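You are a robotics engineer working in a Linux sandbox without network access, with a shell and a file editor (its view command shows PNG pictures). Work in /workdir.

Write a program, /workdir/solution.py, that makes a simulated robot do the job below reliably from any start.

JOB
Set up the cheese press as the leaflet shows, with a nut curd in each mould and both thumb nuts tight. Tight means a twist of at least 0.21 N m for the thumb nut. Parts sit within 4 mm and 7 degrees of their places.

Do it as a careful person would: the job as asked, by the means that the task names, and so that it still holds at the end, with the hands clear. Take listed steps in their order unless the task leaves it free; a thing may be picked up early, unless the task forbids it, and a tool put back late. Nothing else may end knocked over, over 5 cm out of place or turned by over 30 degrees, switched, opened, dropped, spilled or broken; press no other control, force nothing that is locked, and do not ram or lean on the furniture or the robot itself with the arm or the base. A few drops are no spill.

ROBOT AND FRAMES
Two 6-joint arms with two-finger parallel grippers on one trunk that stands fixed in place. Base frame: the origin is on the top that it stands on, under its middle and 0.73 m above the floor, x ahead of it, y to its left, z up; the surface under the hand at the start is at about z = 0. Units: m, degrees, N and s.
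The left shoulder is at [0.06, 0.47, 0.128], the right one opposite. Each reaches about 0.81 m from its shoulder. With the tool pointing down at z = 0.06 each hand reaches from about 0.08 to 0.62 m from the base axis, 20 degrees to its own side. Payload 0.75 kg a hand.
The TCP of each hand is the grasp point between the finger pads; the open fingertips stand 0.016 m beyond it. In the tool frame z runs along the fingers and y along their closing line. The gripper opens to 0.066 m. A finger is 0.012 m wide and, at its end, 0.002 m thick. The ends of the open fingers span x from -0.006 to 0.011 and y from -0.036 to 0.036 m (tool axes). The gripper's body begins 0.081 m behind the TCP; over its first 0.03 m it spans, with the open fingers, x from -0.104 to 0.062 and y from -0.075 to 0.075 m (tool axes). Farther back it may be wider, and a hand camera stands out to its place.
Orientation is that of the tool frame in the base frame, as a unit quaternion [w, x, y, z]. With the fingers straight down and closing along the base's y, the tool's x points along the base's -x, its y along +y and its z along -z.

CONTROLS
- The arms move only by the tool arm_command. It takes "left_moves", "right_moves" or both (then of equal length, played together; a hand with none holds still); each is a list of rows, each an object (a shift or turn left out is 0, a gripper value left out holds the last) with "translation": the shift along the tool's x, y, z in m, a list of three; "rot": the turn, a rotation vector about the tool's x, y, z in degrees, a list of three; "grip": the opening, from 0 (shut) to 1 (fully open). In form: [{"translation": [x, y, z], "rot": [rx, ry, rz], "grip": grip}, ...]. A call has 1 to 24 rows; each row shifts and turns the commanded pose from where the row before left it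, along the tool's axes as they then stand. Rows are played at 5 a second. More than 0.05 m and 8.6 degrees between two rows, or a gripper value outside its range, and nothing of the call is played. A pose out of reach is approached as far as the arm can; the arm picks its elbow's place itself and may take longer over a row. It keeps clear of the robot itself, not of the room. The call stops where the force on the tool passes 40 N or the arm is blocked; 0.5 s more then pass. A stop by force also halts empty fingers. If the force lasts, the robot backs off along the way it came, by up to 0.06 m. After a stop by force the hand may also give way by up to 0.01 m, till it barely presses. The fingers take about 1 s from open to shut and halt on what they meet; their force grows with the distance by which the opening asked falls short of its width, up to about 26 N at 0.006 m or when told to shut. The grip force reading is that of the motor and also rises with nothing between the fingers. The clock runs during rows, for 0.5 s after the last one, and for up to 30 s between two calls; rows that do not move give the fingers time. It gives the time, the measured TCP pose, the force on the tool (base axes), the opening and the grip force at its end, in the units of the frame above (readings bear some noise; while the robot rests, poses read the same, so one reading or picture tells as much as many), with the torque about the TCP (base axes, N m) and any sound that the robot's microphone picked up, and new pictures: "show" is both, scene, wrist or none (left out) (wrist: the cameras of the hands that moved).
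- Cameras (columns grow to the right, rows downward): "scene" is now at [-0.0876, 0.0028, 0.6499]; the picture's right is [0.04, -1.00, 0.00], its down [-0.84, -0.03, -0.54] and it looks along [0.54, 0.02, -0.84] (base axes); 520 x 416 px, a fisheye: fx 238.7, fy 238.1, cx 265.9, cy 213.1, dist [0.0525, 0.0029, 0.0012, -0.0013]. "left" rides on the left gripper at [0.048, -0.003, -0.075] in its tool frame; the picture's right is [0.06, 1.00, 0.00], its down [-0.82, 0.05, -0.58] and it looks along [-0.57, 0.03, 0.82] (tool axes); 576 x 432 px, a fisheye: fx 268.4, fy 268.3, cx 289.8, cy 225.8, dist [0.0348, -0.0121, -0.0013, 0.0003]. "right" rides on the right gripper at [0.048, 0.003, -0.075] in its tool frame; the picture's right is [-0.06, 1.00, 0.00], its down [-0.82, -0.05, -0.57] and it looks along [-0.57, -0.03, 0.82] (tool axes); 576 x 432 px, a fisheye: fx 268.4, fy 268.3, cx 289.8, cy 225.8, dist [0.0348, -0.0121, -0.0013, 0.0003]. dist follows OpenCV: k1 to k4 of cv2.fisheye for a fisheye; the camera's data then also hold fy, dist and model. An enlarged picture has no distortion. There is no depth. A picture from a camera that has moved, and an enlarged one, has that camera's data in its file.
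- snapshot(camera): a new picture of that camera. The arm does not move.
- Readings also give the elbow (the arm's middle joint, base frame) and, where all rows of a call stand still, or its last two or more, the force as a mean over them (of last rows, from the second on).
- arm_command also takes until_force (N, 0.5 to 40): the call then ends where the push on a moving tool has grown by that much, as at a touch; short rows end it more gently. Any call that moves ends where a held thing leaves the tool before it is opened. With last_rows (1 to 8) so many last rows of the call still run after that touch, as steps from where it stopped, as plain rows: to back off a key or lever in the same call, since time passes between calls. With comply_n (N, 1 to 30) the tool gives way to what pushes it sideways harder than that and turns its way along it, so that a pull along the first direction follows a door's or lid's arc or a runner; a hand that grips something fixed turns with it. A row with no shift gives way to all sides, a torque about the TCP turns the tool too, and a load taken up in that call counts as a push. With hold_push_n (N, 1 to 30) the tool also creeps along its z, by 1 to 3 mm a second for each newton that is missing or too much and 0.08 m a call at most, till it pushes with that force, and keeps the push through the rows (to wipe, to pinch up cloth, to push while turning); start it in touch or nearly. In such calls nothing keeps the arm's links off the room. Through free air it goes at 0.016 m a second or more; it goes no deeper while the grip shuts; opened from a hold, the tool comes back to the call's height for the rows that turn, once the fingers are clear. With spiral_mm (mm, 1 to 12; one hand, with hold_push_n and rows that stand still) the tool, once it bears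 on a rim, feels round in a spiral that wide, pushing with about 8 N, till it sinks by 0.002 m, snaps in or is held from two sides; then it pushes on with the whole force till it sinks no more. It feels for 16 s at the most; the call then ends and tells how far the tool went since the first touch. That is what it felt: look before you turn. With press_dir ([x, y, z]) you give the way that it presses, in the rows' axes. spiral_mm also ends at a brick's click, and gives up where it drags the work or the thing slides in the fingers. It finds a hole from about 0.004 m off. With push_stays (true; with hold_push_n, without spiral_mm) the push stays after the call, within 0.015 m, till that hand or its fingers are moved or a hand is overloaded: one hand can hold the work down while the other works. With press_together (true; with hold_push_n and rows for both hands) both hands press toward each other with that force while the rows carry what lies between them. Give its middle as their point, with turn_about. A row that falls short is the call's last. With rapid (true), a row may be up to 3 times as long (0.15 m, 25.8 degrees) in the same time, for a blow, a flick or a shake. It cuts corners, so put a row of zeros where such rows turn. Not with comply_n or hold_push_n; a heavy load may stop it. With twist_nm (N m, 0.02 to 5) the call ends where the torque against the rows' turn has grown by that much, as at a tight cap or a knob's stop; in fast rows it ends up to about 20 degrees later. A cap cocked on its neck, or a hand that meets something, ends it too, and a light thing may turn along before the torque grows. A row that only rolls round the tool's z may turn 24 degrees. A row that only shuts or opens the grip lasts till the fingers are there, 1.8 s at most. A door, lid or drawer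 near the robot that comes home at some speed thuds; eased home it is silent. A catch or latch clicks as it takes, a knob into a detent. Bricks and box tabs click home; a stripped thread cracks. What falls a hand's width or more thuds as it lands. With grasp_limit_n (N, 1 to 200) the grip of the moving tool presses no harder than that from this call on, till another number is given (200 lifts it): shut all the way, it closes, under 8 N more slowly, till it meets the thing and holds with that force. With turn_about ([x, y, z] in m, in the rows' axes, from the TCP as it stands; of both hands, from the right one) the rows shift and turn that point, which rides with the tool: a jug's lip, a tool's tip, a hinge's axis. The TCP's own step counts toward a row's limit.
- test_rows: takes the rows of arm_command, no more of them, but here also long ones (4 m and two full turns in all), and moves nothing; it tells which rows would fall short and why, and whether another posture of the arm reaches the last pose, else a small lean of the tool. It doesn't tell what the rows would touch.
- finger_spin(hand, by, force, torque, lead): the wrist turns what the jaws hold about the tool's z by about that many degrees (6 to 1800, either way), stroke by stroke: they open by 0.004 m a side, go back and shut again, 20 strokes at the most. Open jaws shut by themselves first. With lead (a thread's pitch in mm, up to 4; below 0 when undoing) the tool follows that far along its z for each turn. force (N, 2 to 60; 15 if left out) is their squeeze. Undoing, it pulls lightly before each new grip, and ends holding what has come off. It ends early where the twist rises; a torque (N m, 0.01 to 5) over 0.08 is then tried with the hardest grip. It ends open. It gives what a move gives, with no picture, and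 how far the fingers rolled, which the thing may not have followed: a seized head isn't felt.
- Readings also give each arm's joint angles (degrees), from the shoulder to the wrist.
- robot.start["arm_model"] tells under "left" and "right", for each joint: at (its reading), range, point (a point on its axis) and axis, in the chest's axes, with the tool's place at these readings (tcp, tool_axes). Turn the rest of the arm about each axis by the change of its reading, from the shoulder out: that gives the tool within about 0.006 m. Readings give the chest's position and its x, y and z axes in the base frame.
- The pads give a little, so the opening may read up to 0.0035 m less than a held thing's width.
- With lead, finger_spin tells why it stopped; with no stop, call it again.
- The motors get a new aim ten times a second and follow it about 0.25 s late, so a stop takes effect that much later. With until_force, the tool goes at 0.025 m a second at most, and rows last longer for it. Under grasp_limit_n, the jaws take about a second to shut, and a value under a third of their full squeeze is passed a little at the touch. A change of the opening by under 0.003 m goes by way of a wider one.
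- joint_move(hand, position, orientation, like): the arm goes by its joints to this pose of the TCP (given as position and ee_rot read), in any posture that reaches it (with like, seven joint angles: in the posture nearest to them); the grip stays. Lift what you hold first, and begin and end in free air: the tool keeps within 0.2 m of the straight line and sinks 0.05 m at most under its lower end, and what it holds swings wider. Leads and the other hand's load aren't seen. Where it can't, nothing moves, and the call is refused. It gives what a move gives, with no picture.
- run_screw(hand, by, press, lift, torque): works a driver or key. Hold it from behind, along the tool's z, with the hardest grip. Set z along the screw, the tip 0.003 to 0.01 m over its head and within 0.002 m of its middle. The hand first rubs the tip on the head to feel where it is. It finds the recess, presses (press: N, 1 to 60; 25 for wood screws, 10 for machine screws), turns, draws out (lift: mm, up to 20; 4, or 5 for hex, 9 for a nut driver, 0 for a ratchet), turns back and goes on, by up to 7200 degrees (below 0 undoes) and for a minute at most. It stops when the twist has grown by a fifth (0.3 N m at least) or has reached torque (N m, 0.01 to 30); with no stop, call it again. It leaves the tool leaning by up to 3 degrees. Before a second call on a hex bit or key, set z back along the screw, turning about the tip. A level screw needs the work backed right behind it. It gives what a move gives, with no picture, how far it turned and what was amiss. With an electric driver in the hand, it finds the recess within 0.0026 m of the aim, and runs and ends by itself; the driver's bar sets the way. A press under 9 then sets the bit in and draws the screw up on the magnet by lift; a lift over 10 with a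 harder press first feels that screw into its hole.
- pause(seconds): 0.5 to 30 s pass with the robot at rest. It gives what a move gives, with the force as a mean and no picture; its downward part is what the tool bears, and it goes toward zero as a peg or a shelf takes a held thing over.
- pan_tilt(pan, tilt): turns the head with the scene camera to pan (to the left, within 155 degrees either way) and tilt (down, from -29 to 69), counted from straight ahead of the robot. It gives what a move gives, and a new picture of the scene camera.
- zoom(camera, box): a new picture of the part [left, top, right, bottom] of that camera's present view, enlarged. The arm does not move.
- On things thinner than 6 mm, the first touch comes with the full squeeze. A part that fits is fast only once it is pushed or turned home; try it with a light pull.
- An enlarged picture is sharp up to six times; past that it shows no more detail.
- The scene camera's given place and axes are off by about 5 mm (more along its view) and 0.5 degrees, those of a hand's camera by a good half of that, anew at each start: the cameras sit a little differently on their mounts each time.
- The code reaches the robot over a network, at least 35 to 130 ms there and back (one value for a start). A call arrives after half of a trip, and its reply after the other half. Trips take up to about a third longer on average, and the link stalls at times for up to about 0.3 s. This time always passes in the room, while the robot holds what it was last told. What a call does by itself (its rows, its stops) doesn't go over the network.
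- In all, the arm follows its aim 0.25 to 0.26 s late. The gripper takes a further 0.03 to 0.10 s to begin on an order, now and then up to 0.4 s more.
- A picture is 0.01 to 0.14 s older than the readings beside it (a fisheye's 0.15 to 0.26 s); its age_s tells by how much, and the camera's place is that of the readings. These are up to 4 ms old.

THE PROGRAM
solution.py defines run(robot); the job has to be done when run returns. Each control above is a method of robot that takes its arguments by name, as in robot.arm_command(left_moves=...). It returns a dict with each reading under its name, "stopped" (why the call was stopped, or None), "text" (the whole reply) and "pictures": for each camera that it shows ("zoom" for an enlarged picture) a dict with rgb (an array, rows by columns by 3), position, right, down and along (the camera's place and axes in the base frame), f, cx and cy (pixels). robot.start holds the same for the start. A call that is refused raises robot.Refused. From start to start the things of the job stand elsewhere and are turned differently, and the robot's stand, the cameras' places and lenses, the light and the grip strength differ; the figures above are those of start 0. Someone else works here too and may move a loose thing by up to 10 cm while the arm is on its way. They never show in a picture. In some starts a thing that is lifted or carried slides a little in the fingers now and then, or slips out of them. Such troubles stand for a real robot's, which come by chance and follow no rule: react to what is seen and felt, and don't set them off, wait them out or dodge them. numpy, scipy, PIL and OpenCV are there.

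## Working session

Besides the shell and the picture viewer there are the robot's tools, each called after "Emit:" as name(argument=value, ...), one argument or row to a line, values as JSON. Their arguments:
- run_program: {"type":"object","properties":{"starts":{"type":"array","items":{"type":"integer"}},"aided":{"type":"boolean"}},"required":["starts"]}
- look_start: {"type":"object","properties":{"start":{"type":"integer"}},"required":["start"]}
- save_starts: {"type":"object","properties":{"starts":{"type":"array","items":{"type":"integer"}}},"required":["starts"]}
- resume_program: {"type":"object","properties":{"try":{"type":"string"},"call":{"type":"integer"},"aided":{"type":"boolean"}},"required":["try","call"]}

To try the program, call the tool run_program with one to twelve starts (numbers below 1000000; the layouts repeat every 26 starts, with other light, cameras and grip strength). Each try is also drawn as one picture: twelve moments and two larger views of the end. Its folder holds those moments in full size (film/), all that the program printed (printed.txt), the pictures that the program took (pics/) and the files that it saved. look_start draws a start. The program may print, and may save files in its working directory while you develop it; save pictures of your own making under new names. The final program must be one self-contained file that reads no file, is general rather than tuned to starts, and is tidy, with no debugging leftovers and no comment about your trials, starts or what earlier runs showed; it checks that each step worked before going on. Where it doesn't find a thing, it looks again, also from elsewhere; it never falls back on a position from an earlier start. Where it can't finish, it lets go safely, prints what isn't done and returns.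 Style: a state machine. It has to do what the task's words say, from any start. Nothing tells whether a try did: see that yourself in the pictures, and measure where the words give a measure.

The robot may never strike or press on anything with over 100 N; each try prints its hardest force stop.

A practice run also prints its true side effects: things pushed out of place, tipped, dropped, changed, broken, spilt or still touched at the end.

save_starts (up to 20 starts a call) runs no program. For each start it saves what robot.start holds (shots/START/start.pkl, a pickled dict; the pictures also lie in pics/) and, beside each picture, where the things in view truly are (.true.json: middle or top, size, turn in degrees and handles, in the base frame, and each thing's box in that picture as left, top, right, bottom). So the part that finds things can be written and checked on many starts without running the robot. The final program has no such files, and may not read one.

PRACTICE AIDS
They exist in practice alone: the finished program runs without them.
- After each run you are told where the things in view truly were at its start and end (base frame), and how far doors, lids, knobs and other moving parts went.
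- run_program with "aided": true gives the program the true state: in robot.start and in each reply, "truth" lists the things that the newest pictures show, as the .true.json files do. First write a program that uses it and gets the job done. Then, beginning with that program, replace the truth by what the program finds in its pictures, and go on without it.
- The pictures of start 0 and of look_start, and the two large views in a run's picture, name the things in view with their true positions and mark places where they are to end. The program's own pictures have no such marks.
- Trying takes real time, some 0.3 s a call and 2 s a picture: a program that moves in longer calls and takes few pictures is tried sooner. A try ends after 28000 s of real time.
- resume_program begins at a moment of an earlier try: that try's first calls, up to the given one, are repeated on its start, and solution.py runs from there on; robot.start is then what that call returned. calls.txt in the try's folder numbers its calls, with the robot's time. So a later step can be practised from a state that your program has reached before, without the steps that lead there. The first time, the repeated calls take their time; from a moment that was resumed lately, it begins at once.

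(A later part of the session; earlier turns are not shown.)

```bash
cd /workdir && awk '/== bar/{f=1} /== spring/{f=0} f' runs/050_start212/log.txt | grep -v "^      align" | cut -c1-230 | head -150
```

```text
== bar ('bar', 0) right cost -0.0 at [ 419.1 -174.5   10.2] tilt 0 pitch 0 x 3 spot None
[380 553s] reach
   part 384 off [ -0.   -0.9 -42.9] all:0.86/218[0.5,-0.1,1.7] bar:0.93/138[-0.1,-0.7,0.2] col0.87
   part 386 off [ -0.1  -0.5 -19.5] all:0.89/197[0.1,-0.3,0.8] bar:0.94/143[-0.,-0.4,0.,] col0.86
   part 388 off [ 0.9  0.5 -4.6] all:0.89/177[0.4,0.2,0.1] bar:0.94/140[0.2,0.5,-0.3] col0.85
   part 390 off [2.  1.  1.9] all:0.92/164[-0.1,0.3,0.3] bar:0.94/134[0.2,0.5,-0.1] col0.85
[390 573s] grasp
[391 574s] lift
   held 393 w 29.0 [ 0.3 -0.1 16.9] [ 0.3 -0. ] all:0.86/97[-0.8,0.2,0.5] bar:0.95/118[0.3,0.7,-0.3]
[393 575s] carry
[395 581s] align
   meas 401 rel [-0.2  0.3 82.6] tilt [-0.7  0.5] yaw 0.72 miss 1.6 held [ 0.4 -0.1 16.8] all:0.92/97[-0.1,-0.1,-1.1] bar:0.95/118[0.,-0.1,0.1] all:0.79/245[-0.,-0.1,1.5] press:0.78/956[0.2,0.1,-0.1] press:0.57/1088[0.9,0.1,-0.4] 
   meas 413 rel [ 0.1 -0.7 56.8] tilt [0.1 0.2] yaw -0.77 miss 2.0 held [ 0.3 -0.1 16.7] all:0.93/90[-0.3,-0.3,-0.5] bar:0.93/120[-0.,,0.,,0.1] all:0.79/243[-0.1,0.2,1.,] press:0.79/924[0.2,0.1,-0.1] press:0.57/971[1.,,0.7,-0.3] b
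   meas 420 rel [-0.5 -0.2 69. ] tilt [-0.1  0. ] yaw -0.08 miss 0.7 held [ 0.3 -0.1 16.7] all:0.93/94[-0.1,-0.2,-0.4] bar:0.94/120[0.,-0.,-0.1] all:0.79/246[0.,0.,0.9] press:0.79/942[0.2,0.1,-0.1] press:0.56/1046[1.,,0.3,-0.4] ba
   meas 429 rel [-7.   0.  57.8] tilt [ 0.  -0.3] yaw -0.14 miss 7.0 held [ 0.3 -0.1 16.7] all:0.93/94[-0.3,0.3,-0.2] bar:0.93/120[-0.,-0.,0.] all:0.79/243[-0.1,0.1,0.7] press:0.78/924[0.2,0.1,-0.1] press:0.57/979[1.,,0.6,-0.3] ba
   meas 436 rel [-1.6  0.2 72.2] tilt [-0.2 -0.1] yaw 0.02 miss 1.6 held [ 0.3 -0.1 16.7] all:0.91/98[-0.4,0.,-0.4] bar:0.94/119[0.,-0.,-0.] all:0.81/242[-0.,-0.,,0.8] press:0.78/948[0.3,0.1,-0.3] press:0.56/1049[1.,,0.4,-0.4] bar
   meas 445 rel [ 1.8  0.5 58.4] tilt [0.2 0.1] yaw 0.04 miss 1.9 held [ 0.3 -0.1 16.6] all:0.92/98[-0.5,-0.2,-0.3] bar:0.93/119[-0.,0.,0.] all:0.79/244[-0.2,-0.,,0.6] press:0.78/922[0.3,0.1,-0.3] press:0.56/965[1.,,0.4,-0.3] bar:
   meas 452 rel [ 0.2  0.4 70.3] tilt [0.  0.3] yaw 0.05 miss 0.5 held [ 0.4 -0.1 16.6] all:0.92/97[-0.1,-0.3,-0.2] bar:0.93/119[0.,-0.,-0.] all:0.81/244[0.,0.1,0.6] press:0.78/943[0.3,0.1,-0.3] press:0.56/1040[1.1,0.5,-0.4] bar:0
   meas 462 rel [ 0.7 -0.3 57.2] tilt [ 0.1 -0.3] yaw -0.04 miss 0.8 held [ 0.3 -0.1 16.7] all:0.92/99[-0.3,-0.4,-0.2] bar:0.92/120[-0.,0.,-0.] all:0.78/241[-0.2,-0.1,0.7] press:0.78/925[0.3,0.1,-0.3] press:0.56/963[1.1,0.6,-0.2] 
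[462 615s] lower
      lower rel [ 0.7 -0.3 56.8] tilt [ 0.  -0.2] yaw 0.04 F [2.7, 6.7, 12.7]
      lower STIR rel [1.7] tilt
      lower rel [ 0.3  0.1 56.9] tilt [-0.1  0.1] yaw 0.04 F [-3.4, -5.3, -0.8]
      lower rel [ 0.2  0.2 56.6] tilt [-0.  0.] yaw 0.04 F [-1.5, -1.9, 2.4]
      lower rel [ 0.3  0.1 56.5] tilt [-0.1  0.1] yaw 0.04 F [3.2, 6.0, 14.7]
      lower STIR rel [2.4] tilt
      lower rel [ 1.  -0.7 56.8] tilt [-0.5  0.7] yaw 0.11 F [4.0, 8.5, 12.4]
      lower STIR rel [3.1] tilt
      lower rel [ 0.3 -0.3 56.5] tilt [-0.4  0.3] yaw 0.03 F [1.3, 1.5, 6.0]
      lower rel [ 0.3 -0.3 56.5] tilt [-0.4  0.3] yaw 0.03 F [1.7, 2.1, 7.8]
      lower rel [ 0.4 -0.3 56.5] tilt [-0.5  0.3] yaw 0.03 F [2.7, 5.2, 13.8]
      lower STIR rel [3.8] tilt
      lower rel [ 0.8 -2.6 56.3] tilt [-0.7  0.8] yaw 0.20 F [2.9, 2.7, 7.4]
      lower rel [ 0.8 -2.6 56.3] tilt [-0.7  0.8] yaw 0.20 F [1.6, 0.1, 6.6]
      lower rel [ 0.8 -2.5 56.3] tilt [-0.7  0.8] yaw 0.20 F [5.9, 7.9, 15.4]
   end 479 rel [-0.5  1.5 71.7] tilt [-0.5  0.4] yaw 0.20 held [ 0.4 -0.1 16.4] all:0.91/104[-0.2,0.2,-0.5] bar:0.95/118[0.,0.,0.3]
[479 642s] align
   meas 485 rel [-1.7  1.6 71.9] tilt [-0.3  0.3] yaw 0.19 miss 2.5 held [ 0.4 -0.1 16.4] all:0.91/98[-0.2,-0.1,-0.4] bar:0.94/118[-0.,-0.,,0.1] all:0.81/243[-0.,,0.,,0.7] press:0.78/944[0.3,0.1,-0.2] press:0.57/1049[1.,,0.5,-0.3]
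   meas 495 rel [ 0.6 -0.8 57. ] tilt [0.1 0. ] yaw -0.07 miss 1.1 held [ 0.4 -0.1 16.3] all:0.91/101[-0.3,-0.2,-0.2] bar:0.94/117[-0.,0.,0.] all:0.78/244[-0.,-0.,,0.7] press:0.78/922[0.3,0.1,-0.3] press:0.57/959[1.,,0.7,-0.2] bar
   meas 502 rel [-0.4 -1.2 68.4] tilt [0.1 0.2] yaw -0.11 miss 1.5 held [ 0.5 -0.1 16.4] all:0.92/99[-0.3,0.2,-0.2] bar:0.90/116[0.,-0.1,-0.,] all:0.80/241[-0.1,0.,,0.6] press:0.78/945[0.3,0.1,-0.2] press:0.56/1040[1.,,0.5,-0.3] b
   meas 511 rel [ 1.1 -1.  58.5] tilt [0.1 0. ] yaw -0.08 miss 1.6 held [ 0.5 -0.1 16.4] all:0.91/101[-0.5,0.1,-0.3] bar:0.93/116[-0.,-0.,0.] all:0.79/241[-0.1,-0.,,0.5] press:0.78/924[0.3,0.1,-0.3] press:0.56/974[1.,,0.7,-0.1] ba
   meas 518 rel [-1.3  1.4 73.5] tilt [-0.5  0.3] yaw -0.00 miss 1.9 held [ 0.5 -0.1 16.4] all:0.91/100[-0.2,-0.3,-0.2] bar:0.93/117[0.,-0.,-0.1] all:0.82/243[0.,0.,0.6] press:0.78/946[0.3,0.1,-0.3] press:0.57/1050[1.,,0.3,-0.4] b
   meas 528 rel [ 2.1  0.2 57. ] tilt [0.1 0.1] yaw 0.03 miss 2.1 held [ 0.5 -0.1 16.4] all:0.92/97[-0.2,-0.,-0.2] bar:0.93/117[-0.,,0.,,0.1] all:0.80/243[-0.1,-0.,,0.6] press:0.78/920[0.4,0.1,-0.3] press:0.57/947[1.,,0.5,-0.3] ba
   meas 535 rel [-1.   0.4 72.6] tilt [-0.5  0.3] yaw -0.07 miss 1.2 held [ 0.5 -0.1 16.4] all:0.91/101[-0.,,0.,-0.3] bar:0.94/117[0.,0.,-0.] all:0.81/242[0.1,-0.,,0.6] press:0.78/947[0.3,0.1,-0.3] press:0.57/1054[1.,,0.5,-0.3] ba
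   meas 543 rel [ 0.9 -0.8 58.8] tilt [0. 0.] yaw -0.08 miss 1.3 held [ 0.5 -0.1 16.4] all:0.90/98[-0.3,0.2,-0.2] bar:0.94/117[-0.,,0.1,0.,] all:0.79/242[-0.,,0.,,0.5] press:0.78/926[0.3,0.1,-0.3] press:0.57/975[1.1,0.4,-0.3] bar:
[543 672s] lower
      lower rel [ 0.3 -1.  58. ] tilt [0. 0.] yaw -0.08 F [2.4, 3.4, 2.4]
      lower rel [ 0.2 -0.8 56.7] tilt [0. 0.] yaw -0.09 F [2.0, 7.6, 9.0]
      lower rel [ 0.2 -0.8 56.7] tilt [-0.3  0.2] yaw -0.09 F [3.4, 7.2, 11.4]
      lower STIR rel [1.7] tilt
      lower rel [ 0.4 -1.8 56.7] tilt [-0.3  0.4] yaw -0.01 F [1.7, 1.5, 3.4]
      lower rel [ 0.4 -1.8 56.7] tilt [-0.3  0.4] yaw -0.01 F [4.0, 6.8, 12.5]
      lower STIR rel [2.4] tilt
      lower rel [ 0.3 -1.7 56.7] tilt [-0.2  0.4] yaw 0.15 F [1.1, 3.4, 5.9]
      lower rel [ 0.4 -1.7 56.7] tilt [-0.4  0.4] yaw 0.15 F [2.5, 6.5, 12.7]
      lower STIR rel [3.1] tilt
      lower rel [ 0.7 -3.1 56.6] tilt [-0.6  0.8] yaw -0.02 F [6.1, 9.8, 11.9]
      lower STIR rel [3.8] tilt
      lower rel [ 0.8 -0.9 57.1] tilt [-0.5  0.4] yaw -0.01 F [-2.0, -3.0, -0.7]
      lower rel [ 0.7 -0.8 56.7] tilt [-0.4  0.3] yaw -0.01 F [1.9, 2.9, 7.6]
      lower rel [ 0.6 -0.8 56.7] tilt [-0.7  0.4] yaw -0.02 F [4.3, 8.2, 12.9]
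      lower rel [ 0.7 -0.9 56.7] tilt [-0.7  0.4] yaw -0.02 F [2.4, 5.0, 15.0]
      lower rel [ 0.8 -0.9 56.7] tilt [-1.1  0.6] yaw -0.03 F [3.9, 6.2, 15.5]
   end 562 rel [-0.1  0.1 73.8] tilt [-0.4  0.2] yaw -0.13 held [ 0.6 -0.1 16.3] all:0.89/103[-0.2,-0.1,-0.1] bar:0.93/116[0.,-0.1,0.2]
[562 701s] align
   meas 568 rel [-0.9  0.6 73.9] tilt [-0.1 -0.1] yaw -0.19 miss 1.3 held [ 0.6 -0.1 16.3] all:0.90/102[0.1,-0.,-0.2] bar:0.95/116[0.,-0.,0.] all:0.82/243[0.1,0.,0.6] press:0.78/950[0.3,0.1,-0.3] press:0.57/1047[1.,,0.2,-0.4] bar:
   meas 579 rel [ 0.7 -0.4 57.7] tilt [0.1 0.1] yaw 0.06 miss 0.9 held [ 0.6 -0.1 16.2] all:0.91/99[-0.3,0.,-0.4] bar:0.93/116[-0.,,0.1,0.,] all:0.81/243[0.1,0.,0.6] press:0.78/924[0.3,0.1,-0.3] press:0.57/956[1.,,0.3,-0.3] bar:0.
[579 707s] lower
      lower rel [ 0.8 -0.7 57.2] tilt [0.1 0.1] yaw 0.14 F [-0.3, 1.2, 3.5]
      lower rel [ 0.9 -0.9 56.9] tilt [0.  0.1] yaw 0.06 F [2.2, 5.1, 14.1]
      lower STIR rel [1.7] tilt
      lower rel [ 2.1 -1.4 57. ] tilt [-0.2  0.5] yaw -0.19 F [1.8, 2.6, 6.0]
      lower rel [ 2.  -1.4 56.9] tilt [-0.2  0.5] yaw -0.19 F [0.5, 0.9, 8.7]
      lower rel [ 2.1 -1.4 56.9] tilt [-0.2  0.5] yaw -0.19 F [2.8, 2.2, 10.7]
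      lower rel [ 2.2 -1.4 56.9] tilt [-0.6  0.6] yaw -0.12 F [3.3, 5.3, 14.8]
      lower STIR rel [2.4] tilt
      lower rel [ 3.4 -1.7 56.7] tilt [-0.9  0.8] yaw -0.29 F [5.2, 8.8, 15.2]
      lower STIR rel [3.1] tilt
      lower rel [ 2.6 -2.2 56.6] tilt [-0.7  0.8] yaw -0.29 F [1.8, 2.3, 7.4]
      lower rel [ 2.5 -2.  56.5] tilt [-0.8  0.8] yaw -0.45 F [3.6, 5.1, 12.2]
      lower STIR rel [3.8] tilt
      lower rel [ 2.1 -1.7 56.4] tilt [-0.7  0.9] yaw -0.12 F [1.3, -0.6, 3.8]
      lower rel [ 2.1 -1.7 56.4] tilt [-0.7  0.9] yaw -0.12 F [3.8, 6.3, 13.5]
      lower rel [ 2.1 -2.1 56.4] tilt [-0.8  0.9] yaw -0.13 F [4.0, 6.6, 16.4]
   end 597 rel [ 0.4  0.9 70.1] tilt [-0.2  0.3] yaw -0.14 held [ 0.6 -0.1 16. ] all:0.89/112[-0.1,-0.1,-0.3] bar:0.92/113[0.,0.,0.3]
[597 736s] align
   meas 603 rel [-1.2  0.9 70. ] tilt [-0.1  0.4] yaw -0.23 miss 1.8 held [ 0.6 -0.1 15.9] all:0.91/102[-0.3,-0.1,-0.3] bar:0.94/113[-0.,-0.,,0.1] all:0.80/244[-0.1,-0.,,0.5] press:0.78/938[0.3,0.1,-0.2] press:0.57/1039[1.,,0.7,-0
   meas 613 rel [ 0.9 -0.1 57.7] tilt [ 0.1 -0.1] yaw 0.14 miss 1.0 held [ 0.5 -0.1 15.9] all:0.90/103[-0.2,-0.4,-0.5] bar:0.93/114[-0.,0.,0.] all:0.81/242[0.,-0.,,0.6] press:0.78/922[0.3,0.1,-0.3] press:0.57/964[1.,,0.6,-0.2] bar
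[613 741s] lower
      lower rel [ 0.9 -0.2 56.7] tilt [ 0.1 -0.1] yaw 0.14 F [1.3, 3.4, 9.2]
      lower rel [ 1.  -0.2 56.7] tilt [-0.   0.1] yaw 0.13 F [1.9, 6.2, 14.9]
      lower STIR rel [1.7] tilt
      lower rel [ 1.  -0.3 56.6] tilt [-0.3 -0. ] yaw 0.04 F [3.9, 7.3, 12.5]
      lower STIR rel [2.4] tilt
      lower rel [ 1.2 -0.8 56.6] tilt [-0.3  0.1] yaw -0.28 F [-1.0, -3.3, 2.6]
      lower rel [ 1.2 -0.8 56.6] tilt [-0.3  0.1] yaw -0.28 F [2.8, 4.4, 8.1]
      lower rel [ 1.2 -0.8 56.6] tilt [-0.3  0.1] yaw -0.28 F [3.4, 6.5, 13.4]
      lower STIR rel [3.1] tilt
      lower rel [ 1.3 -1.  56.5] tilt [-0.3  0.2] yaw -0.29 F [2.1, 4.7, 9.6]
      lower rel [ 1.3 -1.1 56.5] tilt [-0.3  0.2] yaw -0.29 F [2.1, 4.2, 14.4]
      lower STIR rel [3.8] tilt
      lower rel [ 2.2 -1.8 56.4] tilt [-0.7  0.4] yaw -0.29 F [1.1, 0.4, 4.5]
      lower rel [ 2.1 -1.7 56.4] tilt [-0.7  0.2] yaw -0.29 F [1.8, 4.6, 9.4]
      lower rel [ 2.2 -1.7 56.4] tilt [-0.8  0.3] yaw -0.29 F [3.3, 7.3, 15.4]
!! Setback in lower: the bar does not go down into its place | all:0.89/108[-0.4,-0.,-0.1] bar:0.92/111[0.,0.,0.2]
[630 768s] recover
[633 773s] survey
   seat {('bar', 0)} NOT SEEN {('bar', 0)} base:0.83/473[-0.,0.,0.] bar:17/334 c01 [('m-1', -41.4, -0.7, 16.0), ('d1', 41.7, -0.3, 16.0), ('d-1', -41.5, -0.1, 16.0)]
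   map 4 of 5 []
[643 780s] put_aside
[643 780s] carry
[645 812s] align
   meas 646 rel [-0.4 -1.  25.9] tilt [ 0.2 -0.1] yaw 44.85 miss 1.0 held [ 0.6 -0.1 15.6] all:0.73/108[-0.6,0.5,1.2] bar:0.95/112[-0.,-0.1,0.,]
   meas 653 rel [-0.2  0.1  2.1] tilt [0.5 0.2] yaw 44.93 miss 0.3 held [ 0.8 -0.1 15.6] all:0.77/58[-0.3,0.7,-0.2] bar:0.94/111[-0.1,-0.1,0.,]
[653 818s] lower
      lower rel [-0.3  0.1  1.8] tilt [0.4 0.2] yaw 44.93 F [0.2, 0.8, 11.2]
   end 655 rel [-0.5 -0.1  1.9] tilt [0.5 0.3] yaw 44.94 held [ 0.9 -0.1 15.5] all:0.77/59[-0.5,0.6,-0.2] bar:0.94/110[-0.1,-0.1,0.1]
[655 820s] release
[656 821s] leave
[657 823s] survey
   seat {('bar', 0)} NOT SEEN {('bar', 0)} base:0.83/473[-0.,0.,0.] bar:17/336 c01 [('m-1', -41.4, -0.7, 16.0), ('d1', 41.7, -0.3, 16.0), ('d-1', -41.5, -0.1, 16.0)]
   map 5 of 5 [('bar', 344, -318, 16, 0)]
== bar ('bar', 0) right cost 0.6 at [ 343.5 -318.1    9.6] tilt 0 pitch 0 x 3 spot None
[670 829s] reach
   part 674 off [  0.2  -0.5 -45.2] all:0.82/231[0.,0.4,1.1] bar:0.91/135[-0.1,-0.1,0.3] bar:0.94/137[-0.5,-0.4,1.4] col0.92
   part 676 off [ -1.3  -0.7 -18.7] all:0.82/211[0.4,-0.1,0.,] bar:0.92/145[-0.3,-0.4,0.2] bar:0.93/145[-0.3,-0.3,0.6] col0.92
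   part 678 off [-0.1  0.4 -4.9] all:0.85/188[-0.1,0.3,0.1] bar:0.93/142[-0.1,-0.,,0.1] bar:0.94/140[0.3,0.4,0.1] col0.90
   part 680 off [-0.3  0.3  0.6] all:0.84/182[0.4,-0.,,0.1] bar:0.93/141[0.2,0.2,0.1] bar:0.94/140[0.5,0.4,0.2] col0.89
[680 849s] grasp
[681 850s] lift
   held 683 w 29.0 [ 2.7 -0.1 17.6] [-0.3 -0.1] all:0.75/123[-0.8,0.4,0.4] bar:0.94/119[0.6,0.5,0.1]
[683 852s] carry
[686 860s] align
   meas 692 rel [-2.3 -1.6 80. ] tilt [ 0.6 -0. ] yaw 0.00 miss 2.8 held [ 2.5 -0.1 17.6] all:0.87/112[-1.5,-0.2,-1.1] bar:0.97/118[-0.,-0.3,-0.,] all:0.82/242[0.,0.1,0.6] press:0.77/960[0.2,0.1,-0.1] press:0.58/1081[1.,,0.8,-0.2]
   meas 703 rel [-5.6  0.5 58.7] tilt [ 0.1 -0.4] yaw 0.03 miss 5.7 held [ 2.3 -0.1 17.6] all:0.87/122[-1.1,0.7,-0.6] bar:0.95/117[-0.,-0.2,0.,] all:0.81/241[-0.1,0.,,0.5] press:0.77/925[0.2,0.1,-0.2] press:0.56/1010[1.,,0.9,-0.,]
   meas 710 rel [-0.2  0.4 69.9] tilt [-0.1  0. ] yaw -0.15 miss 0.7 held [ 2.2 -0.1 17.6] all:0.85/120[-0.9,0.,-0.4] bar:0.97/117[-0.,-0.1,-0.1] all:0.82/243[0.1,0.1,0.5] press:0.77/943[0.3,0.,-0.3] press:0.57/1045[1.,,0.6,-0.3] 
   meas 720 rel [ 1.  -0.3 57.3] tilt [0.2 0.2] yaw 0.11 miss 1.1 held [ 2.1 -0.1 17.6] all:0.86/123[-0.4,0.8,-0.7] bar:0.95/117[-0.,-0.1,0.,] all:0.79/243[0.,-0.1,0.5] press:0.77/927[0.3,0.,-0.3] press:0.56/975[1.,,0.6,-0.1] bar:
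[720 876s] lower
      lower rel [ 1.1  0.3 56.4] tilt [0.  0.2] yaw 0.11 F [4.0, 5.7, 14.3]
      lower STIR rel [1.7] tilt
      lower rel [ 0.6  0.2 56.5] tilt [0.1 0.1] yaw 0.19 F [-4.2, -6.0, 0.2]
      lower rel [ 0.7  0.2 56.4] tilt [0.  0.2] yaw 0.19 F [2.0, 3.9, 12.5]
      lower STIR rel [2.4] tilt
      lower rel [ 2.1 -0.5 56.4] tilt [-0.3  0.5] yaw 0.19 F [1.7, 3.1, 8.8]
      lower rel [ 2.  -0.5 56.3] tilt [-0.3  0.5] yaw 0.19 F [2.8, 6.2, 11.2]
      lower STIR rel [3.1] tilt
      lower rel [ 0.8 -1.3 56.3] tilt [-0.1  0.5] yaw 0.19 F [3.5, 3.5, 7.9]
      lower rel [ 0.9 -1.3 56.2] tilt [-0.3  0.5] yaw 0.19 F [4.2, 5.1, 13.9]
      lower STIR rel [3.8] tilt
      lower rel [ 1.5 -0.6 56.2] tilt [-0.3  0.3] yaw 0.10 F [-3.5, -4.8, 0.9]
```

```bash
cd /workdir && cat src/5_arm.py
```

```text
# ---------------------------------------------------------------- the arms

UPPER_ARM, FOREARM, HAND, CRANK = 0.3059, 0.3, 0.1997, 11.24
WIDEST, LONGEST_ROW = 66 * MM, 48 * MM
DOWN = np.diag([-1.0, 1.0, -1.0])
JOINT_LIMITS = np.array([(-150, -65, 21, -85, 20, -165), (150, 67, 157, 85, 121, 165)])
SIDE_LEAN = 7.5  # how far the upper arm may lean out sideways, as the robot may stand beside a wall


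class Arm:
    """One arm: its kinematics, the errors of its readings, its moves and its camera.

    `read` is the tool's pose as the motors tell it, `tool` where it truly is on the map, `aim` the
    commanded joint angles, and `held` the part between the fingers, with its pose in the tool frame.
    """

    def __init__(self, robot, side):
        self.robot, self.side = robot, side
        self.shoulder = np.add(robot.start["arm_model"][side]["point"][1], robot.start["chest position"])
        self.errors, self.variance = np.zeros(24), np.eye(24)
        self.held = self.mount = self.green = None
        self.mishaps = []  # the poses aimed at when something went wrong
        self.take_in(robot.start)
        self.aim = self.goal = self.seen_at = self.joints

    def take_in(self, reply):
        w, x, y, z = reply[self.side + "_ee_rot"]
        self.read = frame(Rotation.from_quat([x, y, z, w]).as_matrix(), reply[self.side + "_position"])
        self.joints = self.joints_of(self.read)
        self.opening, self.push = reply[self.side + "_width"], reply[self.side + "_wrist_force"][2]
        self.reply = reply

    # Kinematics

    def joints_of(self, pose):
        wrist = moved(pose, -HAND * Z) - self.shoulder
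        bend = np.arccos(np.clip((wrist @ wrist - UPPER_ARM ** 2 - FOREARM ** 2) / (2 * UPPER_ARM * FOREARM), -1, 1))
        lift = np.arctan2(norm(wrist[:2]), wrist[2])
        lift -= np.arctan2(FOREARM * np.sin(bend), UPPER_ARM + FOREARM * np.cos(bend))
        waist, lift, bend = heading(wrist), np.degrees(lift), np.degrees(bend)
        rest = (turn(Z * waist) @ turn(Y * (lift + bend))).T @ pose[:3, :3]
        return np.array([waist, lift - CRANK, bend + CRANK, heading(rest[:, 2]), angle_between(Z, rest[:, 2]),
                         heading(rest[2] * [-1, 1, 1])])

    def links(self, joints):
        """The tool's pose, and each joint's axis and a point on it."""
        waist = turn(Z * joints[0])
        forearm = waist @ turn(Y * (joints[1] + joints[2]))
        hand = forearm @ turn(Z * joints[3]) @ turn(Y * joints[4])
        elbow = self.shoulder + UPPER_ARM * waist @ turn(Y * (joints[1] + CRANK)) @ Z
        wrist = elbow + FOREARM * forearm @ Z
        return (frame(hand @ turn(Z * joints[5]), wrist + HAND * hand @ Z),
                np.array([Z, waist @ Y, waist @ Y, forearm @ Z, hand @ Y, hand @ Z]),
                np.array([self.shoulder, self.shoulder, elbow, wrist, wrist, wrist]))

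    def pose_of(self, joints):
        return self.links(joints)[0]

    def spare(self, pose):
        """How far the joints stay from their limits at a true pose; below zero it is out of reach."""
        joints = self.joints_of(self.read_for(pose))
        lean = (joints[1] + CRANK) * np.sin(np.radians(joints[0])) * np.sign(self.shoulder[1])
        return min(*(joints - JOINT_LIMITS[0]), *(JOINT_LIMITS[1] - joints), SIDE_LEAN - lean)

    def unease(self, pose):
        """The cost of a stretched elbow, a twisted wrist, a hand close to its shoulder, and mishaps at that pose."""
        read = self.read_for(pose)
        joints = self.joints_of(read)
        room = norm((moved(read, list(itertools.product(*np.transpose(BODY_BOXES[0]) * MM))) - self.shoulder)[:, :2])
        changes = [inverse(pose) @ mishap for mishap in self.mishaps]
        mishaps = sum(norm(change[:3, 3]) < 25 * MM and norm(turn_vector(change)) < 28 for change in changes)
        return ((max(0, 50 - joints[2]) / 5) ** 2 + (joints[5] / 150) ** 2 + 30 * ramp(room.min(), 0.13, 0.1) ** 2
                + 4 * mishaps)

    # The errors of the readings: an offset of each joint, of the tool and of the map, and a rest
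    # that holds near the posture of the last picture. A Kalman filter learns them.

    def nearness(self, joints):
        return np.exp(-(norm((joints - self.seen_at) * [1, 1, 1, 1, 1, 0.4]) / 40) ** 2)

    def effects(self, read):
        joints = self.joints_of(read)
        _, axes, points = self.links(joints)
        by_joints = np.hstack([np.radians(np.cross(axes, read[:3, 3] - points)), axes]).T
        return np.hstack([by_joints * [0.8, 0.6, 0.8, 2.5, 2, 2.5], leeway(0.7, 0.3, read), leeway([6, 6, 2], 0.35),
                          leeway(0.8, 0.25) * self.nearness(joints)])

    def true_of(self, read):
        error = self.effects(read) @ self.errors
        return frame(turn(error[3:]) @ read[:3, :3], read[:3, 3] + error[:3])

    def read_for(self, pose):
        read = pose
        for _ in range(3):
            error = self.effects(read) @ self.errors
            read = frame(turn(-error[3:]) @ pose[:3, :3], pose[:3, 3] - error[:3])
        return read

    @property
    def tool(self):
        return self.true_of(self.read)

    @property
    def load(self):
        """The held part where it is on the map, in a list that is empty if there is none."""
        return [self.held.at(self.tool @ self.held.pose)] if self.held else []

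    # The camera

    def picture(self):
        view = View(self.robot.snapshot(camera=self.side)["pictures"][self.side], self.side, self.green)
        if self.mount is None:
            self.calibrate(view)
        view.pose = self.tool @ self.mount
        mask_fingers(view, self.tool, self.opening)
        return view

    def calibrate(self, view):
        """Finds where the camera sits on the hand: from the fingers' dark silhouette, then from their sharp edges."""
        fingers, silhouette = Thing("fingers", self.read, [finger_edges(self.opening)]), copy.copy(view)
        silhouette.image = np.maximum(view.image, 0.7 * view.image.mean())
        Fit([silhouette], [fingers], leeway(3, 0.1), view.eye, starts=400).move_cameras([view])
        fit = Fit([view], [fingers], leeway(0.5, 0.1), view.eye)
        if fit.support < 0.7:
            raise Setback(f"the {self.side} camera does not show its fingers clearly")
        self.mount, self.green = inverse(fit.motion @ self.read) @ view.pose, Chart(view).views[0].green

    def look(self, things):
        """Learns from the known things in a picture where the hand truly is; if they don't fit, it looks again."""
        fading = np.r_[np.ones(18), np.full(6, 0.9 * self.nearness(self.joints))]
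        self.errors, self.seen_at = self.errors * fading, self.joints
        self.variance = self.variance * np.outer(fading, fading) + np.diag(1 - fading ** 2)
        effects = self.effects(self.read)
        expected, place = effects @ self.variance @ effects.T, self.tool[:3, 3]
        for doubt, starts, enough in ((1.5, 60, 0.35), (4, 500, 0.55)):
            view = self.picture()
            fit = Fit([view], things, doubt * np.linalg.cholesky(expected), place, self.load, starts, spacing=7)
            if fit.support > enough:
                change = np.r_[moved(fit.motion, place) - place, turn_vector(fit.motion)]
                gain = self.variance @ effects.T @ np.linalg.inv(expected + 9 * fit.variance)
                self.errors = self.errors - gain @ change
                self.variance = self.variance - gain @ effects @ self.variance
                view.pose = self.tool @ self.mount
                break
        return view

    # Moves. `goal` holds the joint angles last asked for. Coming down, the arm rests near its aim;
    # on the way up, friction holds the shoulder and the elbow back, so their aim has to lead.

    def lead(self, joints):
        return np.array([0, -0.6 - 3.2 * norm((self.pose_of(joints)[:3, 3] - self.shoulder)[:2]), -0.6, 0, 0, 0])

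    def command(self, rows, **options):
        self.take_in(self.robot.arm_command(**{self.side + "_moves": rows}, **options))
        short = "out of reach" in self.reply["text"] and any("rot" in row for row in rows)
        stop = self.reply["stopped"] or "falls short of its aim" * short
        if stop:
            self.aim = self.goal = self.joints
        if stop and "torque grew" not in stop:
            raise Setback(f"the {self.side} arm {stop}")

    def play(self, aims, paces=LONGEST_ROW):
        rows = []
        for aim, pace in zip(aims, np.broadcast_to(paces, len(aims))):
            change = inverse(self.pose_of(self.aim)) @ self.pose_of(aim)
            count = 1 + int(max(norm(change[:3, 3]) / pace, norm(turn_vector(change)) / 8.4))
            shift, spin = change[:3, 3] / count, turn_vector(change) / count
            rows += [{"translation": (turn(-spin * i) @ shift).tolist(), "rot": spin.tolist()} for i in range(count)]
            self.aim = aim
        rows.append({})
        for first in range(0, len(rows), 24):
            self.command(rows[first:first + 24])

    def line(self, poses, pace):
        path = []
        for end in map(self.read_for, poses):
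            start = self.pose_of(self.goal)
            shift, spin = end[:3, 3] - start[:3, 3], turn_vector(end @ inverse(start))
            count = 1 + int(max(norm(shift), norm(spin) * 3.2 * MM) / pace)
            path += [self.joints_of(frame(turn(spin * share) @ start[:3, :3], start[:3, 3] + shift * share))
                     for share in np.arange(1, count + 1) / count]
            self.goal = path[-1]
        return path

    def go(self, up=(), down=(), pace=25 * MM):
        """Moves in straight lines, first up and across through some true poses, then down through others."""
        rising, sinking = self.line(up, pace), np.reshape(self.line(down, pace / 2), (-1, 6))
        sinking[::-1, 1] = np.minimum.accumulate(sinking[::-1, 1])  # a shoulder that overshoots would not come back
        rising += list(sinking[:1]) if rising else []
        self.play([*(joints + self.lead(joints) for joints in rising), *sinking],
                  [LONGEST_ROW] * len(rising) + [max(0.6 * pace, 10 * MM)] * len(sinking))

    def settle(self, rows=1):
        self.command([{}] * rows)

    def accept(self, share=1.0):
        """After a descent in free air: lets the next move make up for a share of what this one missed."""
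        self.aim = self.goal = self.goal + share * (self.joints - self.goal)

    def creep(self, pose):
        """A short step down; if the shoulder has to go back for it, it is led as on the way up."""
        back = self.joints_of(self.read_for(pose))[1] < self.joints[1] - 0.3
        self.go([pose] if back else [], [pose], pace=8 * MM)
        self.accept(0.55)

    def stir(self, radius):
        """Leads the fingertips once round a small circle by the wrist alone, whose joints hardly stick."""
        pose, wrist = self.pose_of(self.aim), self.links(self.aim)[2][-1]
        tilts = np.degrees(radius / HAND) * (ring(10) + 0.7 * np.outer(np.tile(ring(5)[:, 1], 2), Z))
        self.play([self.joints_of(about(turn(tilt), wrist) @ pose) for tilt in (*tilts, tilts[0], 0 * Z)])

    def poise(self, shift=0.0):
        """Aims so that the hand neither sinks nor rises by itself while its wrist rolls."""
        self.goal = self.joints_of(shifted(self.pose_of(self.goal), shift))
        self.play([self.goal + self.lead(self.goal) / 2])

    def grip(self, opening, **options):
        self.command([{"grip": float(np.clip(opening / WIDEST, 0, 1))}, {}], **options)

    def roll(self, angle, opening=None, **options):
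        """Rolls the wrist, after setting the fingers if an opening is given. Returns the twist then felt."""
        count = 1 + int(abs(angle) / 23.9)
        rows = [] if opening is None else [{"grip": opening / WIDEST}]
        self.aim, self.goal = (joints + angle * np.eye(6)[5] for joints in (self.aim, self.goal))
        self.command(rows + [{"rot": [0, 0, float(angle / count)]}] * count + [{}], **options)
        return self.reply[self.side + "_torque"][2]
```

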